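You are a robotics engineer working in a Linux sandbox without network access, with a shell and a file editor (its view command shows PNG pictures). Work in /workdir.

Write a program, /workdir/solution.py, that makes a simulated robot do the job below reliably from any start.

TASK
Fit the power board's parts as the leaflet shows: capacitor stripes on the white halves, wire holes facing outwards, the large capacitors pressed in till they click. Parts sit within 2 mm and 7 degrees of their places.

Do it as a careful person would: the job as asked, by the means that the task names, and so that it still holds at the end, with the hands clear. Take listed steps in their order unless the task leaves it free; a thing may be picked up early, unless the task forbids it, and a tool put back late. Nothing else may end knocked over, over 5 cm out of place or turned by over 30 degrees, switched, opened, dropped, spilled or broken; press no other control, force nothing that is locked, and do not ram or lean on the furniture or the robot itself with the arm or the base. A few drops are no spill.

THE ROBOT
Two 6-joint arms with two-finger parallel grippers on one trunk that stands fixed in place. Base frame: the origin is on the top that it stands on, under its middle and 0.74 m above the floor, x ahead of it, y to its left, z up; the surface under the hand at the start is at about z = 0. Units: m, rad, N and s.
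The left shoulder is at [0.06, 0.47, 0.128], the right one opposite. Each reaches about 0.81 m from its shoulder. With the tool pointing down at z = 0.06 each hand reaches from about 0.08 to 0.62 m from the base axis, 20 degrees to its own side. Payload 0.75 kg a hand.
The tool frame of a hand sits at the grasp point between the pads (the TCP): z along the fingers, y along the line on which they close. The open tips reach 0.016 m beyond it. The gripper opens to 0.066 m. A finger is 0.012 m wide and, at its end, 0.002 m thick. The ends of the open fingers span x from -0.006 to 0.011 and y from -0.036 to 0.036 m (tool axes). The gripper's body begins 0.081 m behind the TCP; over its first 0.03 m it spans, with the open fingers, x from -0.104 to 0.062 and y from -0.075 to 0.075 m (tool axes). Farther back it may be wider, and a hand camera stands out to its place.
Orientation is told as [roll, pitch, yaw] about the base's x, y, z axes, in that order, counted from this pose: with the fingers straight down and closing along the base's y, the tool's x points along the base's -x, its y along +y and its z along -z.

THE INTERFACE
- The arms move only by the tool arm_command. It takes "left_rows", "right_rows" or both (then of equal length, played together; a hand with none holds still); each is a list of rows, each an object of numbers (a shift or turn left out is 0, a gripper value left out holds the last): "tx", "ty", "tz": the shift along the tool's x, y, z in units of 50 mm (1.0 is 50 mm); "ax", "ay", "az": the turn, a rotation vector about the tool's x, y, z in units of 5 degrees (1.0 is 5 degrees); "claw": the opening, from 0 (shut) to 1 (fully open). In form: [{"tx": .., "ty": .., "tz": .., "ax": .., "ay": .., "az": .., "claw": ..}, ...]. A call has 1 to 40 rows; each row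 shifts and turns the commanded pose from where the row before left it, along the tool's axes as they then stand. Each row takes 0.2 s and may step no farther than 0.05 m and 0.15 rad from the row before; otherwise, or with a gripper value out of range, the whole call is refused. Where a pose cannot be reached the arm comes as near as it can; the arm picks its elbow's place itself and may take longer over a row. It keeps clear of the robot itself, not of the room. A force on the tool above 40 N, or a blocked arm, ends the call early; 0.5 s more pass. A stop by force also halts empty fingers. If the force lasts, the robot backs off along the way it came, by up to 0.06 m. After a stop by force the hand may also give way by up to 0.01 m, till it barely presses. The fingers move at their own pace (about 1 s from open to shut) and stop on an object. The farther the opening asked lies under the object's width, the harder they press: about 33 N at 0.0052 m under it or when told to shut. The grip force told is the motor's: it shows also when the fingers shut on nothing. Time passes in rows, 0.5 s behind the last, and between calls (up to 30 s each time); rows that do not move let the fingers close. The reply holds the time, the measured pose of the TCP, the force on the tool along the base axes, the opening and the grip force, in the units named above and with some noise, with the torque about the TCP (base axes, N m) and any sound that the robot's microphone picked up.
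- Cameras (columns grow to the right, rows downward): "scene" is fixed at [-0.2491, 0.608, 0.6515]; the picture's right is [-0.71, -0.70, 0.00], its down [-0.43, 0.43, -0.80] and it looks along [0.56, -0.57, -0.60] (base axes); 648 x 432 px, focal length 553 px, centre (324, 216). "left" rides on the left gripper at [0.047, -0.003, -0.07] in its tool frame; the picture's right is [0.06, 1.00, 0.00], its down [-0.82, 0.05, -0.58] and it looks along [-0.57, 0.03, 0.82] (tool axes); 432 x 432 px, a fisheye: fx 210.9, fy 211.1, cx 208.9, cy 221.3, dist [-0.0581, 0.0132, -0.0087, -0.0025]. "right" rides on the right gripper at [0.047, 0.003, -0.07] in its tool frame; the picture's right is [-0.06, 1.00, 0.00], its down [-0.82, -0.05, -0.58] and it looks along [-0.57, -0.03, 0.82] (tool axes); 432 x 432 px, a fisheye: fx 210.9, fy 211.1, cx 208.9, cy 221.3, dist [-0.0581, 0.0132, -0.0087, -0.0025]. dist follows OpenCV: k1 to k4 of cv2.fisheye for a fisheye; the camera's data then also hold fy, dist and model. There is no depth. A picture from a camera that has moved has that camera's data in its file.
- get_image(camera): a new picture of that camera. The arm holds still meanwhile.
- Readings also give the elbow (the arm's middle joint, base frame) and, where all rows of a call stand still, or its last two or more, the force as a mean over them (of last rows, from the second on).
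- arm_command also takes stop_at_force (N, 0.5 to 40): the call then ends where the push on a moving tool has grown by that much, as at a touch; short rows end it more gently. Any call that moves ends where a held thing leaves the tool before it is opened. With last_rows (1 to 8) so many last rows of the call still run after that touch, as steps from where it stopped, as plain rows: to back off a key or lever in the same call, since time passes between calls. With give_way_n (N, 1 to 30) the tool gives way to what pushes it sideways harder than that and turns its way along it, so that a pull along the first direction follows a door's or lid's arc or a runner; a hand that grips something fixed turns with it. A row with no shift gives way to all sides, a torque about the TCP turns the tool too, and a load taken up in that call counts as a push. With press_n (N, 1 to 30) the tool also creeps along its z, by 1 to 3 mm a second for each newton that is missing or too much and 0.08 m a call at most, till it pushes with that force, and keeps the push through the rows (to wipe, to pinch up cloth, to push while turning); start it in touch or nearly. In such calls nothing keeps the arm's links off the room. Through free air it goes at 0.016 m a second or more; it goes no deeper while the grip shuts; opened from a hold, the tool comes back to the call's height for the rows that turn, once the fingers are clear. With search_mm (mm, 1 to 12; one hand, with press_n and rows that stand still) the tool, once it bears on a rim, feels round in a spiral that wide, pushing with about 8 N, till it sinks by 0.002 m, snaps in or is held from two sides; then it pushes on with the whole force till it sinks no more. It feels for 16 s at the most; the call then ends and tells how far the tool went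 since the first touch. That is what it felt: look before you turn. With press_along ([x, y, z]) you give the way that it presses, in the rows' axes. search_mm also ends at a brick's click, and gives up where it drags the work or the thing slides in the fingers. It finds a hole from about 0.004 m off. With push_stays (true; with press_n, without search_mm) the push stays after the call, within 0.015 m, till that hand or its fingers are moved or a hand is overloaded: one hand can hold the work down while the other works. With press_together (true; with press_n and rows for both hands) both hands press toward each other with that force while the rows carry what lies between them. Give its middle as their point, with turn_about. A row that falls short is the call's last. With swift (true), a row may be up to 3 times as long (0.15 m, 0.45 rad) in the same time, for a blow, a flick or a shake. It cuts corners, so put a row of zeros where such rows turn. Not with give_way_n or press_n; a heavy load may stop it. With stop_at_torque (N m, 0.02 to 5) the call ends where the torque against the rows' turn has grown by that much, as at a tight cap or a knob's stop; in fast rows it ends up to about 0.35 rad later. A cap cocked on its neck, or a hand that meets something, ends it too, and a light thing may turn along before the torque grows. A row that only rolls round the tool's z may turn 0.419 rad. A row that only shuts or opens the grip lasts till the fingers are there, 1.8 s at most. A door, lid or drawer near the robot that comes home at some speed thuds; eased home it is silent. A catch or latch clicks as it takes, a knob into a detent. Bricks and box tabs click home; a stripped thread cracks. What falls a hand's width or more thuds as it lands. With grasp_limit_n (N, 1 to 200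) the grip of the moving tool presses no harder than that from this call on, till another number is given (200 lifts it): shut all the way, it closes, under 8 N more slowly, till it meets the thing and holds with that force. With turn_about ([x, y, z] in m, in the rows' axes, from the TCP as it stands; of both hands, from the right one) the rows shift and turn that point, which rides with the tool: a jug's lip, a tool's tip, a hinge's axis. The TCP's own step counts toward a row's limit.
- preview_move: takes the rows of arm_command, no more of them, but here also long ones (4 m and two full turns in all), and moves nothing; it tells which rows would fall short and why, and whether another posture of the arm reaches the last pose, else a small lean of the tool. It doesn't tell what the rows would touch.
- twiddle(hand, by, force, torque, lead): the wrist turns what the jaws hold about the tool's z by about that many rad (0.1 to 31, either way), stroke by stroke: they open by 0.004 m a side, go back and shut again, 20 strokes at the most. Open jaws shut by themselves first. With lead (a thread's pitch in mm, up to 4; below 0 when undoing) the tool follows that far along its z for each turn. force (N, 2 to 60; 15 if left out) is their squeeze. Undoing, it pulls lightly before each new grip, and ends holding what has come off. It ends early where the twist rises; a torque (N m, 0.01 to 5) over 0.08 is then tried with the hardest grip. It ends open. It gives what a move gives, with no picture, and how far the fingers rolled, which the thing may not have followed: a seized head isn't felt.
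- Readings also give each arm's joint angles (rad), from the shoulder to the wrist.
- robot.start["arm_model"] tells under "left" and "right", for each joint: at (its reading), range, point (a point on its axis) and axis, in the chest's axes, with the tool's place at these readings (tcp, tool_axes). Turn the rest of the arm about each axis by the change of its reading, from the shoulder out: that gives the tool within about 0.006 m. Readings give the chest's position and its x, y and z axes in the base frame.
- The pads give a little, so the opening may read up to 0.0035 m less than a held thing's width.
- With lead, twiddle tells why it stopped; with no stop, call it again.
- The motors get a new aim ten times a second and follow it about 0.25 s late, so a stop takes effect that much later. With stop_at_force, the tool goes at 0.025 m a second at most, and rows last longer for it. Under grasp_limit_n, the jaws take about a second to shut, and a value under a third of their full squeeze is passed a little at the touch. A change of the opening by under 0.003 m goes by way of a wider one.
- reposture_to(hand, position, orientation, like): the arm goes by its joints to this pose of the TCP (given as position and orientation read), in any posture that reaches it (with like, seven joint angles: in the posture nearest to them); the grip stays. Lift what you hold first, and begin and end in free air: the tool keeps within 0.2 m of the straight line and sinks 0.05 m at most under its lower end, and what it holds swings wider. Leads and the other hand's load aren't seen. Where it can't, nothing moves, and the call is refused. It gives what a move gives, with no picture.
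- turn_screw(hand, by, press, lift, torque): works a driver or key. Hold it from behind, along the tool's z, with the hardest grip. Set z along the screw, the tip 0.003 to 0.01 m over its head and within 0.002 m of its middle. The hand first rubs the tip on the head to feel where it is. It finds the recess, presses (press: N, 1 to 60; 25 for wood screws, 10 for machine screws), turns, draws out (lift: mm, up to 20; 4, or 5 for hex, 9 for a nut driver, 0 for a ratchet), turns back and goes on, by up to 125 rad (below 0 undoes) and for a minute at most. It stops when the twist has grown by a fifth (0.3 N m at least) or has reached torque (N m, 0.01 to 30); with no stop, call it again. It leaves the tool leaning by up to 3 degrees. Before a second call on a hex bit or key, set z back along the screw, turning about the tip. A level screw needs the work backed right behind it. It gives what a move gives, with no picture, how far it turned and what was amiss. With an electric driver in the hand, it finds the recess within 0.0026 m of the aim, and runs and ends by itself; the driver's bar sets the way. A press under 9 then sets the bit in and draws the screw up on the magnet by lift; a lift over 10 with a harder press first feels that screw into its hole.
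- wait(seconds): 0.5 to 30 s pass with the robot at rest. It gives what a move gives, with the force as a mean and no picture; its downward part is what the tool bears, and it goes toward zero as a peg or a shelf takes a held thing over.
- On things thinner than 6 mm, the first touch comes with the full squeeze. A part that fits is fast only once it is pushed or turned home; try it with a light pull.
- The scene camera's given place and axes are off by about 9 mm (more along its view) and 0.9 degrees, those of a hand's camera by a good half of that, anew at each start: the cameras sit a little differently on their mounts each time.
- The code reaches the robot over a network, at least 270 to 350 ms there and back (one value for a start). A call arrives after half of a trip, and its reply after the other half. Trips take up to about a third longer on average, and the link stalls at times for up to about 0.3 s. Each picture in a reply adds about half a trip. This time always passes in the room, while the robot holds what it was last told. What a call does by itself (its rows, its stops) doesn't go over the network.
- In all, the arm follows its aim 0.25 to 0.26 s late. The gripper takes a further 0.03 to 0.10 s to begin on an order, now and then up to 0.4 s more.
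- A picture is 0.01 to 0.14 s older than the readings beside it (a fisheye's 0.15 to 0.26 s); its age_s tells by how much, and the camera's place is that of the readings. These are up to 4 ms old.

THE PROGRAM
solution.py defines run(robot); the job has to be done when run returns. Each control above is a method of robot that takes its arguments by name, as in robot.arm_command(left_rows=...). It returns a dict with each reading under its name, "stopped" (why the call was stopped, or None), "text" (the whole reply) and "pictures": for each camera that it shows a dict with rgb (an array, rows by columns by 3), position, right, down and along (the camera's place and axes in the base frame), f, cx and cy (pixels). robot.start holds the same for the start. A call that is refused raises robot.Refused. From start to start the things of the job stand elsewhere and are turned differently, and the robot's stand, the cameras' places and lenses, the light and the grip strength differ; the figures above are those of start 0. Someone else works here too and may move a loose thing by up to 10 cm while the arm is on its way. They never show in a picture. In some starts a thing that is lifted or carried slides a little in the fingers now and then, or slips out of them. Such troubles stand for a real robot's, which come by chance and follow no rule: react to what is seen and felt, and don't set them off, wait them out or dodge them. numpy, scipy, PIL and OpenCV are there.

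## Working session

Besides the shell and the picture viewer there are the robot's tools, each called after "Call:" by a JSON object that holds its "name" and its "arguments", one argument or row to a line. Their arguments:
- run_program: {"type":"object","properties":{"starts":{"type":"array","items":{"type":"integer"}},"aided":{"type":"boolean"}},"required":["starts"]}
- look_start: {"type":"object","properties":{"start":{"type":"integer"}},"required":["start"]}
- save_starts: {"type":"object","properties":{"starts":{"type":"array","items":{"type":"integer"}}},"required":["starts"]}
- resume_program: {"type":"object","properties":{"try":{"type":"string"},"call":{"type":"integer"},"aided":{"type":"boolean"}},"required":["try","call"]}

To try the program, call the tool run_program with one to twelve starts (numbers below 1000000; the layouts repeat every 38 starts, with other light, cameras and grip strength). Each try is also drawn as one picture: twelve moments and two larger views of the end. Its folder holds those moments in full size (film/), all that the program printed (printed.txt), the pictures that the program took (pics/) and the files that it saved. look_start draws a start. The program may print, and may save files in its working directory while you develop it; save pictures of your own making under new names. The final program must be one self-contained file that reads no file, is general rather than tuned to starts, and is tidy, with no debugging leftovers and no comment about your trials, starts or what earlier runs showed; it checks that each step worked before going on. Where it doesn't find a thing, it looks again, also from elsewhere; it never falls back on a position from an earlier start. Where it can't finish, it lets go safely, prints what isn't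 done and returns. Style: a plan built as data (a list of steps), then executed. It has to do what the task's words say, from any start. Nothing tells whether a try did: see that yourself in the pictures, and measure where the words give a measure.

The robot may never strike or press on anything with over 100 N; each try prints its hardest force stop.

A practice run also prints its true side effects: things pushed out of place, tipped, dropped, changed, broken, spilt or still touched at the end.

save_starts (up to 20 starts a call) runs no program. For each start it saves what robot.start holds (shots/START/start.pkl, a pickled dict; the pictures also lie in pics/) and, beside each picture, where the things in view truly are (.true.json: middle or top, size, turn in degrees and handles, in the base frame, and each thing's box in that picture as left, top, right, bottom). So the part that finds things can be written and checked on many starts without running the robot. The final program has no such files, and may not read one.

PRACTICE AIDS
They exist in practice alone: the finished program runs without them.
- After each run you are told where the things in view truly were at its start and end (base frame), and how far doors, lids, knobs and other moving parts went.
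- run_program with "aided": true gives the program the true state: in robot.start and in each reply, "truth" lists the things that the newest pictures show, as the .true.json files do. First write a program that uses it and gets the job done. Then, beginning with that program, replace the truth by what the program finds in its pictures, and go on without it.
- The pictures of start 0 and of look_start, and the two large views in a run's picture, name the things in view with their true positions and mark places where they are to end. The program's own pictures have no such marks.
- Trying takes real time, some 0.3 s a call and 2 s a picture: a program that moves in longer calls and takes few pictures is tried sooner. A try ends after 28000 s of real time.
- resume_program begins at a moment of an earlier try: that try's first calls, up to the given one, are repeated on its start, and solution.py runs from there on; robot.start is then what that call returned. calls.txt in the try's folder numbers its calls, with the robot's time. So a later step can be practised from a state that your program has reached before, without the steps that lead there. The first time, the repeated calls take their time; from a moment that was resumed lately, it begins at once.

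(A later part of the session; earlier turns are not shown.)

```bash
cd /workdir; tail -n 22 src/46_kinds.py; sed -n 1,32p src/47_fit.py; cat dev/sv2.py; cat dev/sv4.py; cat dev/sv.py
```

```text
        self.holder, self.fitted = None, False
        self.width, self.measured, self.passes, self.troubles = 0.0, False, 0, 0

    @property
    def loose(self):
        return not self.holder and not self.fitted

    @property
    def foot(self):
        """The height of its lowest point."""
        return self.centre[2] - self.kind.lowest(self.pose[None, :3, :3])[0]

    @property
    def certainty(self):
        return self.odds[self.kind.name]

    @property
    def centre(self):
        return moved(self.pose, self.kind.middle)

    def solids(self):
        return self.kind.solids.at(self.pose)


# ---------------------------------------------------------------- fitting models to pictures

DIRECTIONS = 8
TELLING = np.array([telling for _, _, telling in COLOURS.values()])


def likeness(tint, colour, lenience=1):
    """How well each pixel matches a colour, from 0 to 1."""
    mean, scatter = np.array(COLOURS[colour][:2], np.float32)
    away = (((tint - mean) / (scatter * lenience)) ** 2).sum(-1)
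    return 1 / (1 + away * away * away / 20)


def turns(vectors):
    """The rotation matrices of many rotation vectors."""
    angle = np.maximum(np.linalg.norm(vectors, axis=-1), 1e-9)[:, None, None]
    K = np.cross(AXES, vectors[:, None]) / angle
    return AXES + np.sin(angle) * K + (1 - np.cos(angle)) * K @ K


def slopes(image):
    return cv2.Scharr(image, -1, 1, 0) / 32, cv2.Scharr(image, -1, 0, 1) / 32


def crests(strength, across, level, least, allowed=True):
    """Where a strength peaks across its line: x, y, the normal, and a weight from 0 to 1."""
    least = np.maximum(least * level, 2.2 * np.percentile(strength, 30))
    y, x = np.nonzero((strength > least) & allowed)
    normal = np.c_[np.cos(across[y, x]), np.sin(across[y, x])]
    places, peak = np.c_[x, y], strength[y, x]
from sv import *
import time
RUNS=[f'024_start{s}' for s in (2,4,5,6,15,19,20,27,29,34,35)]+['022_start0']+[f'016_start{s}' for s in (7,11,21,22,23,25,36)]
def true_parts(L,views):
    T={}
    for t in [t for v in views for t in v.truth or []]:
        if t['name'] in KINDS: T[(t['name'],*np.round(np.array(t['centre'][:2])*100))]=t
    return list(T.values())
def get(run):
    if run.startswith('016'):
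        L,K,V=load(run); job=Job(Fake(L['start']))
        for a in job.arms: a.set_errors(L['extra']['errors'][a.side]); a.at=job.parking(a)
        job.calibration=Calibration(job.arms,L['extra']['board']); views=[v for v in V if v.tag=='survey' and v.arm is not None]
    else: L,job,views=survey_views(run)
    job.blocks,job.foreign=find_fixtures(views); job.move_board(job.board)
    for v in views: v.block(job.screens)
    return L,job,views
if __name__=='__main__':
  for run in RUNS[int(sys.argv[1])::2] if sys.argv[1].isdigit() else sys.argv[1:]:
    t0=time.process_time(); L,job,views=get(run); holder=HOLDER.at(job.board)
    job.renew(views,list(KINDS),lambda p: holder.gap(speck(p))>-0.002); used=set(); out=[]
    T=true_parts(L,views)
    for t in T:
        c=np.array(t['centre']); p=min(job.parts,key=lambda p:np.linalg.norm((p.centre-c)[:2])); d=np.linalg.norm((p.centre-c)[:2])
        if d<0.02: used.add(p)
        if d>0.02: out.append('MISSED %s %s'%(t['name'],t['centre']))
        elif p.kind.name!=t['name'] or p.certainty<0.25: out.append('%s %s %.2f'%(t['name'],'' if p.kind.name==t['name'] else 'AS %s %.2f'%(p.kind.name,p.certainty),p.odds.get(t['name'],-1)))
    print(run,len(T),'blocks',len(job.blocks.corners),out,'extra',[(p.kind.name[:6],*(p.centre[:2]/MM).round().tolist(),round(float(p.certainty),2)) for p in job.parts if p not in used],'cpu %.0f'%(time.process_time()-t0),flush=True)
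from sv2 import *
def oddness(views,height):
    m=Mosaic(views,height); total=np.zeros(m.points.shape[:2]); W=np.zeros_like(total)
    for v in views:
        w=v.worth(m.points)**0.5; 
        rgb=sample(v.rgb,v.pixels(m.points)); 
        d=(tints(rgb,v.grey)-tints(cv2.medianBlur(rgb,25),v.grey))/(0.35,0.15,0.15)
        odd=np.minimum(np.linalg.norm(d,axis=-1),1)*(1-likeness(tints(rgb,v.grey),'pink')); total+=w*cv2.morphologyEx(odd,cv2.MORPH_OPEN,np.ones((3,3))); W+=w
    return m,cv2.GaussianBlur(cv2.morphologyEx(total/(W+0.1),cv2.MORPH_OPEN,np.ones((3,3))),(0,0),2)
ims=[]
for run in RUNS:
    L,job,views=get(run); m,o=oddness(views,0.016); T=true_parts(L,views); holder=HOLDER.at(job.board)
    peaks=(o==cv2.dilate(o,np.ones((11,11))))&(o>0.4); P=m.points[peaks]; S=o[peaks]
    ok=np.array([bool(job.floors_at(p)) and holder.gap(speck(p))>0.002 for p in P]); P,S=P[ok],S[ok]
    C=np.array([t['centre'][:2] for t in T]); D=np.linalg.norm(P[:,None,:2]-C,axis=-1)
    tr=sorted((round(float(S[D[:,i]<0.026].max(initial=0)),2),T[i]['name'][:7]) for i in range(len(T)))
    print(run,tr[:3],'false',sorted([(round(float(s),2),*(p[:2]/MM).round().astype(int).tolist()) for s,p,d in zip(S,P,D.min(1)) if d>0.03],reverse=True)[:6],(D.min(1)>0.03).sum())
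    if len(ims)<4: ims.append(np.clip(o*250,0,255).astype(np.uint8)[::-1,::-1])
save('m',np.vstack([np.hstack(ims[:2]),np.hstack(ims[2:])]))
from lib import *
class Fake:
    class Refused(Exception): pass
    def __init__(s,start): s.start=start
    def reposture_to(s,**k): raise s.Refused()
def survey_views(run):
    L,K,V=load(run); job=Job(Fake(L['start']))
    for a in job.arms: a.set_errors(L['extra']['errors'][a.side]); a.at=job.parking(a)
    job.calibration=Calibration(job.arms,L['extra']['board'])
    end=[c for w,c,_ in L['extra']['kept'] if w=='scene'][0]
    views=[v for v in V if v.arm is not None and v.call<=end][-20:]
    for v in views:
        other=job.arms[v.name=='left']; v.block(together(other.bodies(other.at,hand(0.066))))
    return L,job,views
def mosaic_rgb(views,h=0.012):
    m=Mosaic(views,h); t=m.tint; g=t[...,0]-(t[...,1]+t[...,2])/3
    return m,np.clip(np.exp(np.stack([g+t[...,1],g,g+t[...,2]],-1))*150-10,0,255).astype(np.uint8)[::-1,::-1]
if __name__=='__main__':
    ims=[mosaic_rgb(survey_views(r)[2])[1] for r in sys.argv[1:]]
    save('m',np.vstack(ims),2)
```

```bash
cd /workdir; cat src/35_*.py src/37_*.py src/65_*.py
```

```text
# ---------------------------------------------------------------- motion

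FULL_OPENING = 0.066
ROW_SHIFT, ROW_TURN = 0.048, 0.145
STILL = {"tx": 0.0}


class Trouble(Exception):
    """A step did not work out."""


class Arm(Kinematics):
    """Drives one arm. The aims lead the motors by as much as friction and weight hold them back."""

    FRICTION = np.array([0.0022, 0.0025, 0.002, 0.0035, 0.0035, 0.003])
    LOADED_FRICTION = np.array([0.0, 0.00975, 0.0055, 0.0, 0.0, 0.0])
    SAG = np.array([0.0, 0.0165, 0.0075, 0.0, 0.001, 0.0])
    SCATTER = np.array([0.0017, 0.003, 0.003, 0.0025, 0.0025, 0.0025])
    STIFFNESS = np.array([43, 265, 227, 14, 37, 14])

    def __init__(self, side, robot):
        super().__init__(side, robot.start)
        self.robot, self.bias, self.clicked = robot, np.zeros(6), False
        self.read(robot.start)
        self.take_aim(self.at)

    def read(self, reply):
        roll, pitch, yaw = reply[self.side + "_orientation"]
        self.at = self.nominal_joints(pose(pointing(yaw, pitch, roll), reply[self.side + "_position"]))
        self.opening = reply[self.side + "_grip_width"]
        self.clicked |= "snap" in str(reply.get("heard"))
        self.reply = reply

    def take_aim(self, guess):
        """Sets the aim to where the arm is, so that later rows count from a known pose. Else it is guessed."""
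        told = {key: self.reply[f"{self.side}_{key}"] for key in ("position", "orientation")}
        try:
            reply = self.robot.reposture_to(hand=self.side, like=self.reply[self.side + "_joint angles"], **told)
        except self.robot.Refused:
            self.aim, self.aim_guessed = guess, True
            return
        self.aim, self.aim_guessed = self.at, False
        self.read(reply)

    def here(self):
        return self.tool(self.at)

    def look(self):
        view = View(self.robot.get_image(camera=self.side)["pictures"][self.side], self.grey)
        self.at = self.nominal_joints(view.told @ inverse(self.told_mount))
        view.arm, view.joints = self, self.at
        view.pose = self.camera(self.at)
        return view

    def rows(self, aims):
        """The rows that take the aim through these joint angles."""
        rows, before = [], self.nominal(self.aim)
        for q in aims:
            goal = self.nominal(q)
            distance, angle = apart(before, goal)
            count = int(max(distance / ROW_SHIFT, angle / ROW_TURN)) + 1
            for after in [blend(before, goal, (i + 1) / count) for i in range(count)]:
                step = to_twist(inverse(before) @ after) / np.repeat([5 * DEG, 0.05], 3)
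                rows.append(dict(zip(("ax", "ay", "az", "tx", "ty", "tz"), step.tolist())))
                before = after
            self.aim = q
        return rows

    def send(self, rows, **options):
        for i in range(0, len(rows), 40):
            self.read(self.robot.arm_command(**{self.side + "_rows": rows[i:i + 40]}, **options))
            stopped = self.reply["stopped"]
            if stopped:
                self.take_aim(self.at)
                raise Trouble(f"the {self.side} arm was stopped: {stopped}")

    def lead(self, q, directions):
        """How far the aim lies from a posture at which the joints arrive in these directions."""
        load = self.load(q)
        return self.bias - self.SAG * load + directions * (self.FRICTION + self.LOADED_FRICTION * abs(load))

    def rise(self, q, tip=np.eye(4)):
        """How fast each joint lifts the tool, or a frame that rides on it."""
        heights = np.array([(self.tool(q + d) @ tip)[2, 3] for d in np.eye(7, 6) * 1e-5])
        return (heights[:6] - heights[6]) / 1e-5

    def follow(self, path, opening=None, rest=0, free=True, push=0.0, **options):
        """Moves the motors along a path of joint angles, through free air or pushing down with a force.

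        A joint that is not to move keeps its aim.
        """
        aims, aim, before, asked = [], self.aim, self.at, np.zeros(6, bool)
        for q in path:
            moving = abs(q - before) > 0.0005
            lead = self.lead(q, np.sign(q - before))
            if push:
                lead -= push * self.rise(q) / self.STIFFNESS
            aim, before = np.where(moving, q + lead, aim), np.where(moving, q, before)
            aims.append(aim)
            asked |= moving
        rows = self.rows(aims) + [STILL] * rest
        if opening is not None:
            rows[0]["claw"] = min(opening / FULL_OPENING, 1.0)
        self.send(rows, **options)
        if free:
            distance, angle = apart(self.nominal(before), self.nominal(self.at))
            if distance > 0.018 or angle > 7 * DEG:
                self.take_aim(self.aim + self.at - before)
                raise Trouble(f"the {self.side} arm fell short of its aim")
            if rest:
                self.bias = np.clip(self.bias + 0.2 * asked * np.clip(before - self.at, -0.008, 0.008), -0.015, 0.015)

    def sink(self, tip, height):
        """Lowers a frame on the tool by the shoulder alone, which keeps it steadiest, to a height or onto a stop."""
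        step = np.zeros(6)
        step[1] = (height - (self.here() @ tip)[2, 3]) / self.rise(self.at, tip)[1]
        self.follow([self.at + step], rest=1, free=False)

    def bear(self, force, tip=np.eye(4)):
        """Presses a frame on the tool straight down with a force (N), and in no other way."""
        rise = self.rise(self.at, tip)
        lead = self.lead(self.at, -np.sign(rise) * (abs(rise) > 0.1) * (force > 0))
        self.send(self.rows([self.at + lead - force * rise / self.STIFFNESS]) + [STILL] * 2)

    def grip(self, opening):
        self.send([{"claw": min(opening / FULL_OPENING, 1.0)}])

    def correction(self, goal, tip, tolerance, loose=()):
        """The miss of a frame that rides on the tool, in tolerances, and the joint steps that mend it best.

        Every joint that moves adds scatter, so as few move as need be. Loose joints are left to a later move.
        """
        def miss(q):
            now = self.tool(q) @ tip
            return np.r_[rotvec(goal[:3, :3] @ now[:3, :3].T), goal[:3, 3] - now[:3, 3]] / tolerance

        error = miss(self.at)
        J = np.stack([(error - miss(self.at + d)) / 1e-5 for d in np.eye(6) * 1e-5], 1)
        options = []
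        for chosen in itertools.product((False, True), repeat=6):
            used = np.array(chosen)
            if used[list(loose)].all():
                step = np.zeros(6)
                step[used] = np.linalg.lstsq(J[:, used], error, rcond=None)[0]
                left = np.linalg.norm(error - J @ step)
                step[list(loose)], used[list(loose)] = 0, False
                options.append((np.hypot(left, np.linalg.norm((J * self.SCATTER)[:, used])), step))
        return options[0][0], min(options[1:], key=lambda option: option[0])[1]

    def settle(self, goal, tolerance, tip=np.eye(4), loose=(), tries=2):
        """Brings the tool, or a frame that rides on it, to a pose near by. Tells the miss in tolerances."""
        miss, step = self.correction(goal, tip, tolerance, loose)
        for _ in range(tries):
            if miss > 1:
                self.follow([self.at + step], rest=1)
                miss, step = self.correction(goal, tip, tolerance, loose)
        return miss

    def joint_line(self, start, goal, pace=0.88):
        """Joint angles from start to goal, a row apart."""
        tools = [self.nominal(start + (goal - start) * t) for t in np.linspace(0, 1, 9)]
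        steps = np.array([apart(a, b) for a, b in zip(tools, tools[1:])]) / [ROW_SHIFT, ROW_TURN]
        count = int(8 * steps.max() / pace) + 1
        return [start + (goal - start) * (i + 1) / count for i in range(count)]

    def move(self, tools, step=0.012, **options):
        """Moves the tool in straight lines through these poses."""
        path = [self.at]
        for start, goal in zip([self.here()] + tools, tools):
            distance, angle = apart(start, goal)
            count = int(max(distance / step, angle / 0.12)) + 1
            for i in range(count):
                q = self.joints(blend(start, goal, (i + 1) / count))
                if q is None or np.any(q < JOINT_LOW) or np.any(q > JOINT_HIGH) or abs(q - path[-1]).max() > 1:
                    raise Trouble(f"the {self.side} arm does not reach far enough")
                path.append(q)
        self.follow(path[1:], **options)


def within(degrees, sideways, height):
    """A tolerance for Arm.settle, from degrees and millimetres."""
    return np.array([degrees * DEG] * 3 + [sideways * MM] * 2 + [height * MM])

# ---------------------------------------------------------------- ways through the room

TABLE = box((-1500, 1500), (-1500, 1500), (-300, 0))
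POST = column(52, (0, 85)) + prism(rectangle((-30, 30), (-30, 30), 60), rectangle((-190, -110), (-40, 40), 560))
BEYOND = box((300, 900), (548, 900), (0, 125)) + box((560, 900), (580, 900), (0, 350)) + box((200, 900), (-900, -470), (0, 80))


def effort(a, b):
    """How long the way between two postures is, roughly in seconds."""
    return np.linalg.norm((b - a) * [2, 2, 1.5, 0.8, 1, 0.8])


def clearance(arm, q, carried, obstacles):
    """The room that an arm in this posture has to the obstacles and to itself."""
    front, upper = arm.bodies(q, carried)
    return min(front.gap(obstacles), front[:-1].gap(upper + arm.guard))


def is_clear(arm, stops, carried, obstacles, room):
    """Whether the way through these postures keeps its distance, which may shrink towards its ends."""
    way = [stops[0]] + [q for a, b in zip(stops, stops[1:]) for q in arm.joint_line(a, b, 0.4)]
    first, last = (clearance(arm, q, carried, obstacles) - MM for q in (way[0], way[-1]))
    order = np.random.default_rng(0).permutation(len(way))
    return all(clearance(arm, way[i], carried, obstacles)
               > min(room, first + 0.15 * room * i, last + 0.15 * room * (len(way) - 1 - i)) for i in order)


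def ways_out(arm, q):
    """Postures that lie above or behind a posture."""
    tool = arm.tool(q)
    poses = [shift(z=up) @ tool for up in (0.04, 0.09, 0.16)] + [tool @ shift(z=-back) for back in (0.05, 0.12)]
    raised = [q - [0, lift, 0, 0, 0, 0] for lift in (0.15, 0.35) if q[1] - lift > EASY_LOW[1]]
    return [p for p in map(arm.reach, poses) if p is not None] + raised


def find_way(arm, goal, carried, obstacles):
    """A clear way from the arm's posture to another, as postures a row apart, or None."""
    def length(stops):
        return sum(effort(a, b) + 0.03 for a, b in zip(stops, stops[1:]))

    outs = [[]] + [[q] for q in ways_out(arm, arm.at)]
    ins = [[]] + [[q] for q in ways_out(arm, goal)]
    options = sorted(([arm.at, *a, *b, goal] for a in outs for b in ins), key=length)
    rng = np.random.default_rng(0)
    detours = []
    for stops in options * 4:
        middle = (arm.at + goal) / 2 + rng.normal(size=6) * [0.3, 0.25, 0.25, 0.3, 0.3, 0.8] - [0, 0.3, 0, 0, 0, 0]
        half = len(stops) // 2
        detours.append([*stops[:half], np.clip(middle, EASY_LOW, EASY_HIGH), *stops[half:]])
    for room, stops in itertools.product((0.02, 0.008), options + sorted(detours, key=length)):
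        if is_clear(arm, stops, carried, obstacles, room):
            return [q for a, b in zip(stops, stops[1:]) for q in arm.joint_line(a, b)]
    return None



# ---------------------------------------------------------------- ways to hold a part

STAND_OFF = shift(z=-0.04)
LIFTED = shift(z=0.046)
PAD_POINTS = np.array([(x, 0, z) for x in (1, 5, 9) for z in (15, 11, 7, 3, -1, -5)]) * MM


@dataclass(eq=False)
class Grasp:
    """The tool's pose in a part's frame, the part's width between the pads, and how poor a hold that is."""
    pose: np.ndarray
    width: float
    cost: float = 0.0
    plain: bool = False
    made: bool = False

    @cached_property
    def shut(self):
        return hand(self.width).at(self.pose)

    @cached_property
    def ajar(self):
        return hand(self.width + 0.009).at(self.pose)


def make_grasp(kind, spin, aside, lean, flip, height, back):
    """Fingers that close along a spin of the part's x, lean about that line, and stop short of a point in it."""
    across, side, _ = rz(spin * DEG).T
    width, depth = kind.size[:2] if kind.round else abs(np.array([across, side])) @ kind.size
    along = -np.cos(lean * DEG) * UP - np.sin(lean * DEG) * side
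    R = np.stack([np.cross(flip * across, along), flip * across, along], 1)
    G = pose(R, UP * height + side * aside - along * back - R @ PAD)
    pad = moved(G, PAD_POINTS)
    touching = (abs(pad @ side) < (0.005 if kind.round else depth / 2)) & (pad[:, 2] > 0) & (pad[:, 2] < kind.shoulder)
    cost = 1 - touching.mean() + back / (0.005 if kind.round else 0.02) + max(height - 0.012, 0) / 0.05
    return Grasp(G, width, cost, plain=spin % 90 == 0 and lean % 45 == 0)


@lru_cache(maxsize=1)
def grasps_of(kind):
    """Ways to hold a kind of part. Each is a list of grasps that reach less and less far over it."""
    heights = np.linspace(0.005, kind.shoulder - 0.005, 2 + int(kind.shoulder / 0.015))
    return [[make_grasp(kind, *grip, lean, flip, height, back * MM) for back in (0, 1.2, 2.4, 3.6)]
            for grip in kind.grips() for lean in range(-180, 180, 15) for flip in (1, -1) for height in heights]


def tilt_of(tool):
    return np.arccos(np.clip(-tool[2, 2], -1, 1))


def crowding(room, enough):
    """The cost of having less than enough room."""
    return 2 * max(0.0, 1 - room / enough) ** 2


def strain(q):
    """The cost of a posture that is near the end of a joint's range."""
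    return 0.5 * (np.maximum(0, 1 - np.minimum(q - EASY_LOW, EASY_HIGH - q) / 0.25) ** 2).sum()


@dataclass
class Hold:
    """An arm's grasp in a chain from hand to hand, with the cost so far."""
    cost: float
    arm: Arm
    grasp: Grasp
    before: "Hold" = None
    opening: float = 0.0

    def chain(self):
        return (self.before.chain() if self.before else []) + [self]


class Route:
    """Finds the holds, from hand to hand, that bring a part from where it is to its place."""

    def __init__(self, cell, part, goals=()):
        self.cell, self.part, self.passing = cell, part, 3.0 + 1.5 * part.passes
        self.fixed = TABLE + POST + cell.fixtures + together(other.solids() for other in cell.parts if other.fitted)
        self.others = together(other.solids() for other in cell.parts if other.loose and other is not part)
        self.spin = np.eye(4)
        if part.kind.round:
            closing = part.pose[1, :3] if part.holder else np.cross(part.pose[2, :3], UP)
            self.spin = pose(rz(np.arctan2(closing[1], closing[0])))
        self.goals = [goal @ self.spin for goal in goals]
        self.rest = shift(z=-part.foot * (abs(part.foot) < 0.004)) @ part.pose @ self.spin

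    def picking(self, arm, grasp):
        """The hold that picks the part up in this way, or None."""
        tool = self.rest @ grasp.pose
        if tilt_of(tool) > 55 * DEG or fingers(grasp.width + 0.007).at(tool).bounds[0][:, 2].min() < 0.0012:
            return None
        postures = [arm.reach(M) for M in (tool, tool @ STAND_OFF, LIFTED @ tool)]
        if any(q is None for q in postures):
            return None
        cost = grasp.cost + 0.8 * (tilt_of(tool) / (45 * DEG)) ** 2 + strain(postures[0])
        cost += 2 * sum(distance < 0.03 and angle < 25 * DEG for distance, angle in (apart(M, tool) for M in self.cell.tried))
        options = []
        for margin, penalty in ((0.006, 0), (0.003, 0.5)):
            opening = grasp.width + 2 * margin
            front = arm.bodies(postures[0], hand(opening))[0]
            firm, loose = front.gap(self.fixed[1:] + arm.guard), front.gap(self.others)
            if firm > 0.0008 and loose > -0.003:
                options.append(Hold(cost + penalty + crowding(firm, 0.003) + crowding(loose, 0.003), arm, grasp, None, opening))
            if min(firm, loose) > 0.003:
                break
        return min(options, key=lambda hold: hold.cost, default=None)

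    def placing(self, arm, grasp):
        """The cost of fitting the part with this grasp, and the part's pose for it. A grasp once made may be worse."""
        options = [(np.inf, None)]
        for goal in self.goals:
            tool = shift(z=0.003 * grasp.made) @ goal @ grasp.pose
            q = arm.reach(tool) if tilt_of(tool) < (48 + 7 * grasp.made) * DEG else None
            if q is not None and arm.reach(LIFTED @ tool) is not None:
                room = clearance(arm, q, hand(grasp.width + 0.005), self.fixed + self.others)
                if room > 0.0005:
                    cost = 3.5 * (tilt_of(tool) / (45 * DEG)) ** 2 + crowding(room, 0.004) + strain(q)
                    options.append((cost, goal @ inverse(self.spin)))
        return min(options, key=lambda option: option[0])

    def starts(self):
        """The holds to begin with, the best first."""
        if self.part.holder:
            arm = self.part.holder
            return [Hold(0.0, arm, Grasp(inverse(self.part.pose @ self.spin), arm.opening + MM, made=True))]
        holds = [next(filter(None, (self.picking(arm, grasp) for grasp in grasps)), None)
                 for arm in self.cell.arms for grasps in grasps_of(self.part.kind)]
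        return sorted(filter(None, holds), key=lambda hold: hold.cost)

    def passed(self, holds, arm, grasp):
        """The hold that takes the part over from the best of these holds, or None."""
        best = None
        for hold in holds:
            cost = hold.cost + self.passing + grasp.cost
            if best and cost >= best.cost:
                break
            parallel = hold.grasp.pose[:3, 2] @ grasp.pose[:3, 2]
            if hold.arm is not arm and parallel < 0.3:
                room = hold.grasp.shut.gap(grasp.ajar)
                room = room if room < 0.001 else min(room, hold.grasp.ajar.gap(grasp.shut))
                cost += crowding(room, 0.006) + parallel ** 2
                if room > 0.001 and (not best or cost < best.cost):
                    best = Hold(cost, arm, grasp, hold, grasp.width + 0.009)
        return best

    def find(self):
        """The cheapest chain of up to three holds, or an empty one."""
        holds, grasps = self.starts(), [grasps[0] for grasps in grasps_of(self.part.kind)]
        cost, best = min(((hold.cost + self.placing(hold.arm, hold.grasp)[0], hold) for hold in holds),
                         key=lambda option: option[0], default=(np.inf, None))
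        ends = None
        for passes in (1, 2):
            if not holds or cost < holds[0].cost + self.passing + 0.5:
                break
            ends = ends or sorted(((self.placing(arm, grasp)[0] + grasp.cost, arm, grasp)
                                   for arm in self.cell.arms for grasp in grasps), key=lambda end: end[0])
            for rest, arm, grasp in ends:
                last = self.passed([hold for hold in holds if hold.cost + self.passing + rest < cost], arm, grasp)
                if last and last.cost - grasp.cost + rest < cost:
                    cost, best = last.cost - grasp.cost + rest, last
            if passes == 1 and cost > holds[0].cost + 2 * self.passing + 1:
                holds = [self.passed(holds[:60], arm, grasp) for arm in self.cell.arms for grasp in grasps if grasp.plain]
                holds = sorted(filter(None, holds), key=lambda hold: hold.cost)
            else:
                break
        return best.chain() if np.isfinite(cost) else []
```

```bash
cd /workdir; cat src/70_*.py src/72_*.py
```

```text
# ---------------------------------------------------------------- handling a part

ROLLS = np.array([-135, -45, 45, 135]) * DEG
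ROLLING_HAND = column(118, (-145, -84)) + column(84, (-225, -62)) + prism(
    rectangle((-45, 45), (-45, 45), -64), rectangle((-30, 30), (-30, 30), 20))
FINGERTIPS = shift(x=0.005, z=0.016)
SHADED = 2.5


def meeting_options():
    """Costs, places and turns for two hands that meet, the best first."""
    options = [((swing / 50) ** 2 + (lean / 40) ** 2 + (tip / 25) ** 2 + ((z - 0.1) / 0.07) ** 2 + 8 * dx,
                np.array([dx, 0, z]), rz(swing * DEG) @ ry(lean * DEG) @ rx(tip * DEG))
               for swing in (0, 20, -20, 40, -40, 60, -60) for lean in (0, 22, -22, 45, -45, 90, -90, 180)
               for tip in (0, 15, -15) for z in (0.1, 0.135, 0.18, 0.25) for dx in (0, 0.04, 0.12)]
    return sorted(options, key=lambda option: option[0])


MEETINGS = meeting_options()


def same_spin(seen, before):
    """A round part's pose, turned about its own axis to lie as near as it can to an earlier one."""
    R = seen[:3, :3].T @ before[:3, :3]
    return seen @ pose(rz(np.arctan2(R[1, 0] - R[0, 1], R[0, 0] + R[1, 1])))


class Hands(Bench):
    """Picks parts up, looks at them in the hand and passes them on."""

    def __init__(self, robot):
        super().__init__(robot)
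        self.tried = []

    @staticmethod
    def where(part):
        return part.holder.here() @ part.pose if part.holder else part.pose

    def spot(self, arm, part):
        """The pose of a part right before the fingers, as this arm's camera sees it."""
        kind, before = part.kind, self.where(part)
        centre, reach = moved(before, kind.middle), 0.01 if part.holder else 0.007
        glimpse = Glimpse(self.look(arm), centre, kind.radius + 0.02, 0.1 * MM, blockers=self.solids(None, part), lenience=2)
        doubt = [0.05] * 3 + [0.004] * 3 if part.holder else [0.03, 0.03, 0.1, 0.004, 0.004, 0.0012]
        fits = Fits(kind, [glimpse], before[:3, :3], centre, doubt).shake(8, 0.05, 0.002)
        fits.scan(disc(reach, 0.001) @ glimpse.axes.T, 8).draw(3, 2).shake(4, 0.04, 0.001).draw(2, 1.5, 1.2, 1).rank(1, 1)
        if fits.share[0] < 0.25 or np.linalg.norm(fits.centre[0] - centre) > reach + 0.002 * bool(part.holder):
            raise Trouble(f"the {kind.name} does not show where it was")
        return same_spin(fits.pose(), before) if kind.round else fits.pose()

    def close_on(self, hold, part, grasp):
        """Brings a hand's fingers round a part, guided by its camera, and shuts them."""
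        arm = hold.arm
        self.travel(arm, arm.reach(self.where(part) @ grasp @ STAND_OFF), hold.opening, rest=2)
        seen = self.spot(arm, part)
        tool = seen @ grasp
        arm.move([tool @ shift(z=-0.028), tool @ shift(z=-0.004)], rest=1, stop_at_force=30)
        arm.move([tool], rest=1)
        if arm.settle(tool, within(2.5, 1.3, 1)) > 4:
            raise Trouble(f"the fingers did not get round the {part.kind.name}")
        arm.grip(0.0)
        if not -0.0045 < arm.opening - hold.grasp.width < 0.002:
            self.let_go(arm, hold.opening)
            raise Trouble(f"the fingers missed the {part.kind.name}")
        part.pose, part.holder, part.width, part.measured = inverse(arm.here()) @ seen, arm, arm.opening, False
        part.pose = shift(y=-part.centre[1]) @ part.pose

    @staticmethod
    def let_go(arm, opening):
        """Opens the fingers and draws them back."""
        arm.grip(opening)
        arm.move([arm.here() @ STAND_OFF], step=0.02, rest=1)

    def release(self, part):
        """Leaves a held part where it is."""
        arm = part.holder
        arm.bear(0)
        part.pose, part.holder = self.where(part), None
        self.let_go(arm, part.width + 0.008)

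    def seize(self, hold, part, spin):
        """Grasps a loose part, and notes that this way has been tried."""
        grasp = spin @ hold.grasp.pose
        self.tried.append(part.pose @ grasp)
        self.close_on(hold, part, grasp)

    def pick(self, hold, part, spin):
        self.seize(hold, part, spin)
        hold.arm.move([LIFTED @ hold.arm.here()])

    def slide(self, part, view):
        """How far a part has slid in the fingers, across the sight of its hand's camera."""
        glimpse = Glimpse(view, part.centre, part.kind.radius + 0.014, MM, part.holder.here(), lenience=SHADED)
        steps = np.arange(-8, 8.1, 0.25)[:, None] * MM * unit(np.cross(glimpse.axes[:, 2], AXES[1]))
        fits = Fits(part.kind, [glimpse], [part.pose[:3, :3]] * len(steps), part.centre + steps, 1.0).rank(1.2, 1)
        return np.linalg.norm(fits.centre[0] - part.centre) if fits.share[0] > 0.1 else np.inf

    def meeting(self, giver, relative, fit):
        """Postures for both arms in which the taker's tool has this pose in the giver's, and which fit accepts."""
        taker, a, b = self.other(giver), UP, relative[:3, 2]
        across = unit(a - b)
        down = unit(a + b + 1e-3 * np.cross(across, AXES[0] + AXES[1] / 3))
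        own = np.stack([np.cross(across, down), across, down], 1)
        ideal = np.diag([-giver.sign, giver.sign, -1.0]) @ own.T
        ground = np.array([max(self.board[0, 3] - 0.125, 0.1), 0, 0])
        scenery, best = self.scenery(), (np.inf, None)
        for cost, place, turned in MEETINGS:
            if cost >= best[0]:
                break
            tool = pose(turned @ ideal, ground + place)
            mine = giver.joints(tool)
            theirs = None if mine is None else taker.reach(tool @ relative)
            if theirs is not None:
                cost += strain(theirs) + fit(mine, theirs, scenery)
                best = min(best, (cost, (mine, theirs)), key=lambda option: option[0])
        if not np.isfinite(best[0]):
            raise Trouble("the hands find no place to meet")
        return best[1]

    def inspect(self, part):
        """Measures how a part sits in the fingers, from the other camera's views of it as the wrist rolls."""
        giver, kind = part.holder, part.kind
        taker = self.other(giver)
        R = ry((140, 115, 150)[part.troubles % 3] * DEG)
        relative = pose(R, UP * part.centre[2] - R @ (SIGHT * 0.12 + taker.mount[:3, 3]))

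        def fit(mine, theirs, scenery):
            if np.any(mine[:5] < EASY_LOW[:5]) or np.any(mine[:5] > EASY_HIGH[:5]):
                return np.inf
            rolling = ROLLING_HAND + part.solids()
            room = min(clearance(giver, mine, rolling, scenery), clearance(taker, theirs, hand(FULL_OPENING), scenery))
            return strain(np.r_[mine[:5], 0]) if room > 0.012 else np.inf

        mine, theirs = self.meeting(giver, relative, fit)
        rolls = (ROLLS + (0, 25, -25)[part.troubles % 3] * DEG)[::1 if giver.at[5] < 0 else -1]
        self.travel(giver, np.r_[mine[:5], rolls[0]], rest=2)
        self.travel(taker, theirs, FULL_OPENING, rest=2)
        glimpses = [Glimpse(self.look(giver), part.centre, kind.radius + 0.02, 0.15 * MM, giver.here(), lenience=2)]
        for roll in rolls:
            if roll != rolls[0]:
                giver.follow(giver.joint_line(giver.at, np.r_[giver.at[:5], roll]), rest=2)
            glimpses.append(Glimpse(self.look(taker), part.centre, kind.radius + 0.022, 0.15 * MM, giver.here(), True, lenience=2))
        fits = fit_held(kind, glimpses, part.pose)
        if fits.share[0] < 0.2:
            raise Trouble(f"the {kind.name} does not show in the fingers")
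        part.pose, part.measured = fits.pose(), True

    def hand_over(self, hold, part, spin):
        giver, taker, grasp = part.holder, hold.arm, spin @ hold.grasp.pose
        relative = part.pose @ grasp

        def fit(mine, theirs, scenery):
            tool = giver.tool(mine)
            back, away = taker.reach(tool @ relative @ STAND_OFF), giver.reach(tool @ STAND_OFF)
            if back is None or away is None or giver.reach(tool) is None:
                return np.inf
            carried = self.carried(giver), hand(hold.opening)
            room = min(clearance(giver, mine, carried[0], scenery), clearance(taker, theirs, carried[1], scenery),
                       clearance(giver, away, carried[0], scenery), clearance(taker, back, carried[1], scenery))
            return strain(mine) if room > 0.012 else np.inf

        self.travel(giver, self.meeting(giver, relative, fit)[0], rest=1)
        if self.slide(part, self.look(giver)) > 0.002:
            self.inspect(part)
            return
        self.close_on(hold, part, grasp)
        part.passes += 1
        self.let_go(giver, giver.opening + 0.01)

    def put_down(self, part):
        """Lays a held part on a free place of the table."""
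        arm, options = part.holder, []
        load, things = self.carried(arm, part.width + 0.008), self.scenery()[1:] + arm.base
        for x, y in itertools.product(np.arange(0.1, 0.45, 0.05), np.arange(0.05, 0.45, 0.05) * SIDE[arm.side]):
            room = column(20, (0, 30)).at(shift(x, y)).gap(things)
            for tilt, R in LOOKS if room > 0.01 else ():
                depth, own = (-solids.at(pose(R)).bounds[0][:, 2].min() for solids in (load, part.solids()))
                options.append((tilt / 45 + (depth - own) / 0.003 - room / 0.02, pose(R, (x, y, depth + 0.0015))))
        for _, tool in sorted(options, key=lambda option: option[0]):
            postures = [arm.reach(M) for M in (LIFTED @ tool, tool, tool @ STAND_OFF)]
            if all(q is not None and clearance(arm, q, load, things) > 0.008 for q in postures):
                self.travel(arm, postures[0])
                arm.move([tool], rest=1, free=False)
                self.release(part)
                return
        raise Trouble(f"no free place for the {part.kind.name}")

    def poking(self, part, points):
        """An arm, and its tool's poses that bring the shut fingertips to these points at a part, or None."""
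        scenery, options = self.scenery(part), []
        for arm, (tilt, R) in itertools.product(self.arms, LOOKS):
            tools = [pose(R, point) @ inverse(FINGERTIPS) for point in points]
            postures = [arm.reach(M) for M in [LIFTED @ tools[0]] + tools]
            if all(q is not None for q in postures):
                cost = tilt / 15 + strain(postures[1]) + 0.1 * effort(arm.at, postures[0])
                options.append((cost, arm, tools, postures))
        for _, arm, tools, postures in sorted(options, key=lambda option: option[0]):
            if all(clearance(arm, q, hand(0.0), scenery) > 0.002 for q in postures):
                return arm, tools
        return None

    def shove(self, part):
        """Pushes a part that can't be grasped where it lies to where it has more room."""
        things, solids = self.scenery(part)[1:] + together(arm.base for arm in self.arms), part.solids()
        inward = unit((self.nearest_arm(part.centre).shoulder + (0.2, 0, 0) - part.centre) * [1, 1, 0])

        def promise(way):
            return min(solids.at(shift(*way * 0.035 + UP * 0.003)).gap(things), 0.02) + 0.004 * way @ inward

        options = []
        for way in sorted(ROUND[::2, :, 0], key=promise, reverse=True):
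            behind = ((part.centre - solids.corners) @ way).max() + 0.012
            start = (part.centre - way * behind) * [1, 1, 0] + UP * (max(part.foot, 0) + 0.005)
            if plan := self.poking(part, [start, start + way * 0.045]):
                options.append((self.graspability(part, shift(*way * 0.035) @ part.pose) + 40 * promise(way), way, *plan))
        if not options:
            raise Trouble(f"there is no way to get at the {part.kind.name}")
        _, way, arm, tools = max(options, key=lambda option: option[0])
        self.travel(arm, arm.reach(LIFTED @ tools[0]), 0.0)
        arm.move(tools + [shift(*-way * 0.008) @ LIFTED @ tools[1]], step=0.006, stop_at_force=25)
        part.pose = shift(*way * 0.035) @ part.pose

    def graspability(self, part, elsewhere):
        """How many ways there would be to grasp a part in another pose, on a log scale."""
        now, part.pose = part.pose, elsewhere
        holds = Route(self, part).starts()
        part.pose = now
        return np.log1p(len(holds))


# ---------------------------------------------------------------- parts that stick in a block

SWINGS = np.array([46, 38, 30, 22]) * DEG
HOLD_DOWN = 12


def rocked(grasp, angle, rise):
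    """The tool's pose in a part's upright frame, when it has tipped that part onto an edge under one finger."""
    axis = np.cross(UP, grasp.pose[:3, 1])
    return shift(z=rise + grasp.width / 2 * abs(np.sin(angle))) @ pose(turn(axis * angle)) @ grasp.pose


def straightened(M, width):
    """The pose of a part of this width that leans on an edge, once it is set upright."""
    axis = np.cross(M[:3, 2], UP)
    lean = np.linalg.norm(axis)
    return pose(turn(unit(axis) * np.arcsin(min(lean, 1))) @ M[:3, :3], M[:3, 3] - UP * lean * width / 2)


class Puller(Hands):
    """Gets parts out of a block that would come up with them."""

    def __init__(self, robot):
        super().__init__(robot)
        self.rockings = []

    def rocked_ways(self, part):
        """The directions in which a part was tipped before."""
        return [way for kind, point, way in self.rockings if kind is part.kind and np.linalg.norm(point - part.centre) < 0.05]

    def block_under(self, part):
        """The block in which a part may stand, or None."""
        blocks = (self.blocks[i:i + 1] for i in range(len(self.blocks.corners)))
        stands = abs(part.pose[2, 2]) > (0.55 if self.rocked_ways(part) else 0.88) and part.foot > 0.003
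        return next((block for block in blocks if stands and block.gap(speck(part.centre)) < 0.008), None)

    @staticmethod
    def stroke(route, hold, block, side):
        """How hard it is to lever a part out to one side with a hold, and how far it can be tipped there."""
        kind, grasp, frame = route.part.kind, hold.grasp, straightened(route.rest, hold.grasp.width)
        across = side * grasp.pose[:3, 1]
        way = frame[:3, :3] @ across
        support = 0.5 - block.first_hit(frame[:3, 3] * [1, 1, 0] + UP * 0.006 + way / 2, -way[None])[0]
        levers = grasp.width / 2 - moved(inverse(route.spin), kind.pins) @ across
        strength = kind.shoulder - moved(grasp.pose, PAD)[2] + 0.007 + 0.6 * grasp.width
        cost = 2 * levers.sum() / strength + 3 * np.clip(1 - support / 0.06, 0, 1)
        for angle in SWINGS:
            postures = [hold.arm.reach(frame @ rocked(grasp, side * angle * share, 0.003)) for share in (1, 0.5)]
            if all(q is not None and abs(q - postures[0]).max() < 1 and
                   clearance(hold.arm, q, hand(grasp.width), route.fixed + route.others) > 0.001 for q in postures):
                return cost + 4 * (SWINGS[0] - angle), side * angle
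        return cost + 5, 0.0

    def rocking_hold(self, route, block):
        """The best deep hold for levering a part out, and the angles to which it tips the part in turn."""
        kind, options, before = route.part.kind, [], self.rocked_ways(route.part)
        deepest = max(kind.shoulder - 0.02, 0.0095)
        for arm, grip, lean, flip in itertools.product(self.arms, kind.grips(), (0, 15, -15, 30, -30), (1, -1)):
            holds = (route.picking(arm, make_grasp(kind, *grip, lean, flip, deepest + up, 0.0)) for up in (0, 0.002, 0.004))
            if hold := next(filter(None, holds), None):
                (easier, first), (harder, second) = sorted(self.stroke(route, hold, block, side) for side in (1, -1))
                way = route.rest[:3, :3] @ hold.grasp.pose[:3, 1]
                cost = 0.6 * hold.cost + easier + 0.3 * harder + 2.5 * sum((way @ other) ** 2 for other in before)
                options.append((cost, hold, [angle for angle in (first, second) if angle]))
        if not options:
            raise Trouble(f"there is no room to grasp the {kind.name} in its block")
        return min(options, key=lambda option: option[0])[1:]

    @staticmethod
    def tip(part, grasp, frame, goal):
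        """Tips a part in small steps, pushing its block down and following as it rises. Tells whether it went along."""
        def state():
            now = inverse(frame) @ arm.here() @ inverse(grasp.pose)
            lean = grasp.pose[:3, 1] @ now[:3, 2]
            return np.arcsin(lean), np.clip(now[2, 3] - grasp.width / 2 * abs(lean), 0, PIN_DEPTH)

        arm = part.holder
        start = state()[0]
        for angle in np.linspace(start, goal, 2 + int(abs(goal - start) / (8 * DEG)))[1:]:
            arm.move([frame @ rocked(grasp, angle, state()[1])], free=False, push=HOLD_DOWN)
            if angle * goal > 0 and arm.opening > part.width + 0.0035:
                return False
        return True

    def comes_free(self, part):
        """Lifts a part a little, and tells from two pictures whether its block stays down. If not, it is lowered again."""
        arm, patterns, sights = part.holder, [], []
        tool, plane = arm.here(), shift(*self.where(part)[:2, 3], BLOCK_TOP)
        for height in (0.008, 0.019):
            arm.move([shift(z=height) @ tool], step=0.004, free=False, rest=2)
            blockers = self.solids() + part.solids().at(arm.here())
            rgb, seen = self.look(arm).flat(plane, (80, 80), 1.0, blockers)
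            patterns.append(tints(140 * rgb, np.full(3, 140.0)))
            sights.append(seen)
        pink = cv2.dilate(np.maximum(*(likeness(tint, "pink", 1.5) for tint in patterns)), np.ones((7, 7))) > 0.5
        seen = sights[0] * sights[1]
        before, after = (np.stack([detail(tint[..., 0], seen), 3 * detail(tint[..., 1], seen)]) * pink for tint in patterns)
        if agreement(before, after) > 0.6:
            return True
        arm.move([shift(z=0.001) @ tool], step=0.004, free=False)
        return False

    def pull_out(self, part, block):
        """Takes a part off a block. Pins that stick are levered out by tipping the part to one side or the other."""
        if part.pose[2, 2] < 0:
            part.pose = part.pose @ shift(z=part.kind.size[2]) @ pose(rx(np.pi))
        route, sunk = Route(self, part), part.foot < BLOCK_TOP - 0.002
        hold, angles = self.rocking_hold(route, block)
        arm, grasp, free = hold.arm, hold.grasp, False
        self.rockings.append((part.kind, part.centre, route.rest[:3, :3] @ grasp.pose[:3, 1]))
        self.seize(hold, part, route.spin)
        frame = straightened(arm.here() @ inverse(grasp.pose), grasp.width)
        try:
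            free = not sunk and self.comes_free(part)
            for angle in angles * 2:
                free = free or self.tip(part, grasp, frame, angle) and self.comes_free(part)
            if not free:
                self.tip(part, grasp, frame, 0.0)
                free = self.comes_free(part)
        finally:
            if not free:
                self.release(part)
        if not free:
            raise Trouble(f"the {part.kind.name} sticks in its block")
        arm.move([shift(z=0.03) @ arm.here()])
        self.inspect(part)
```

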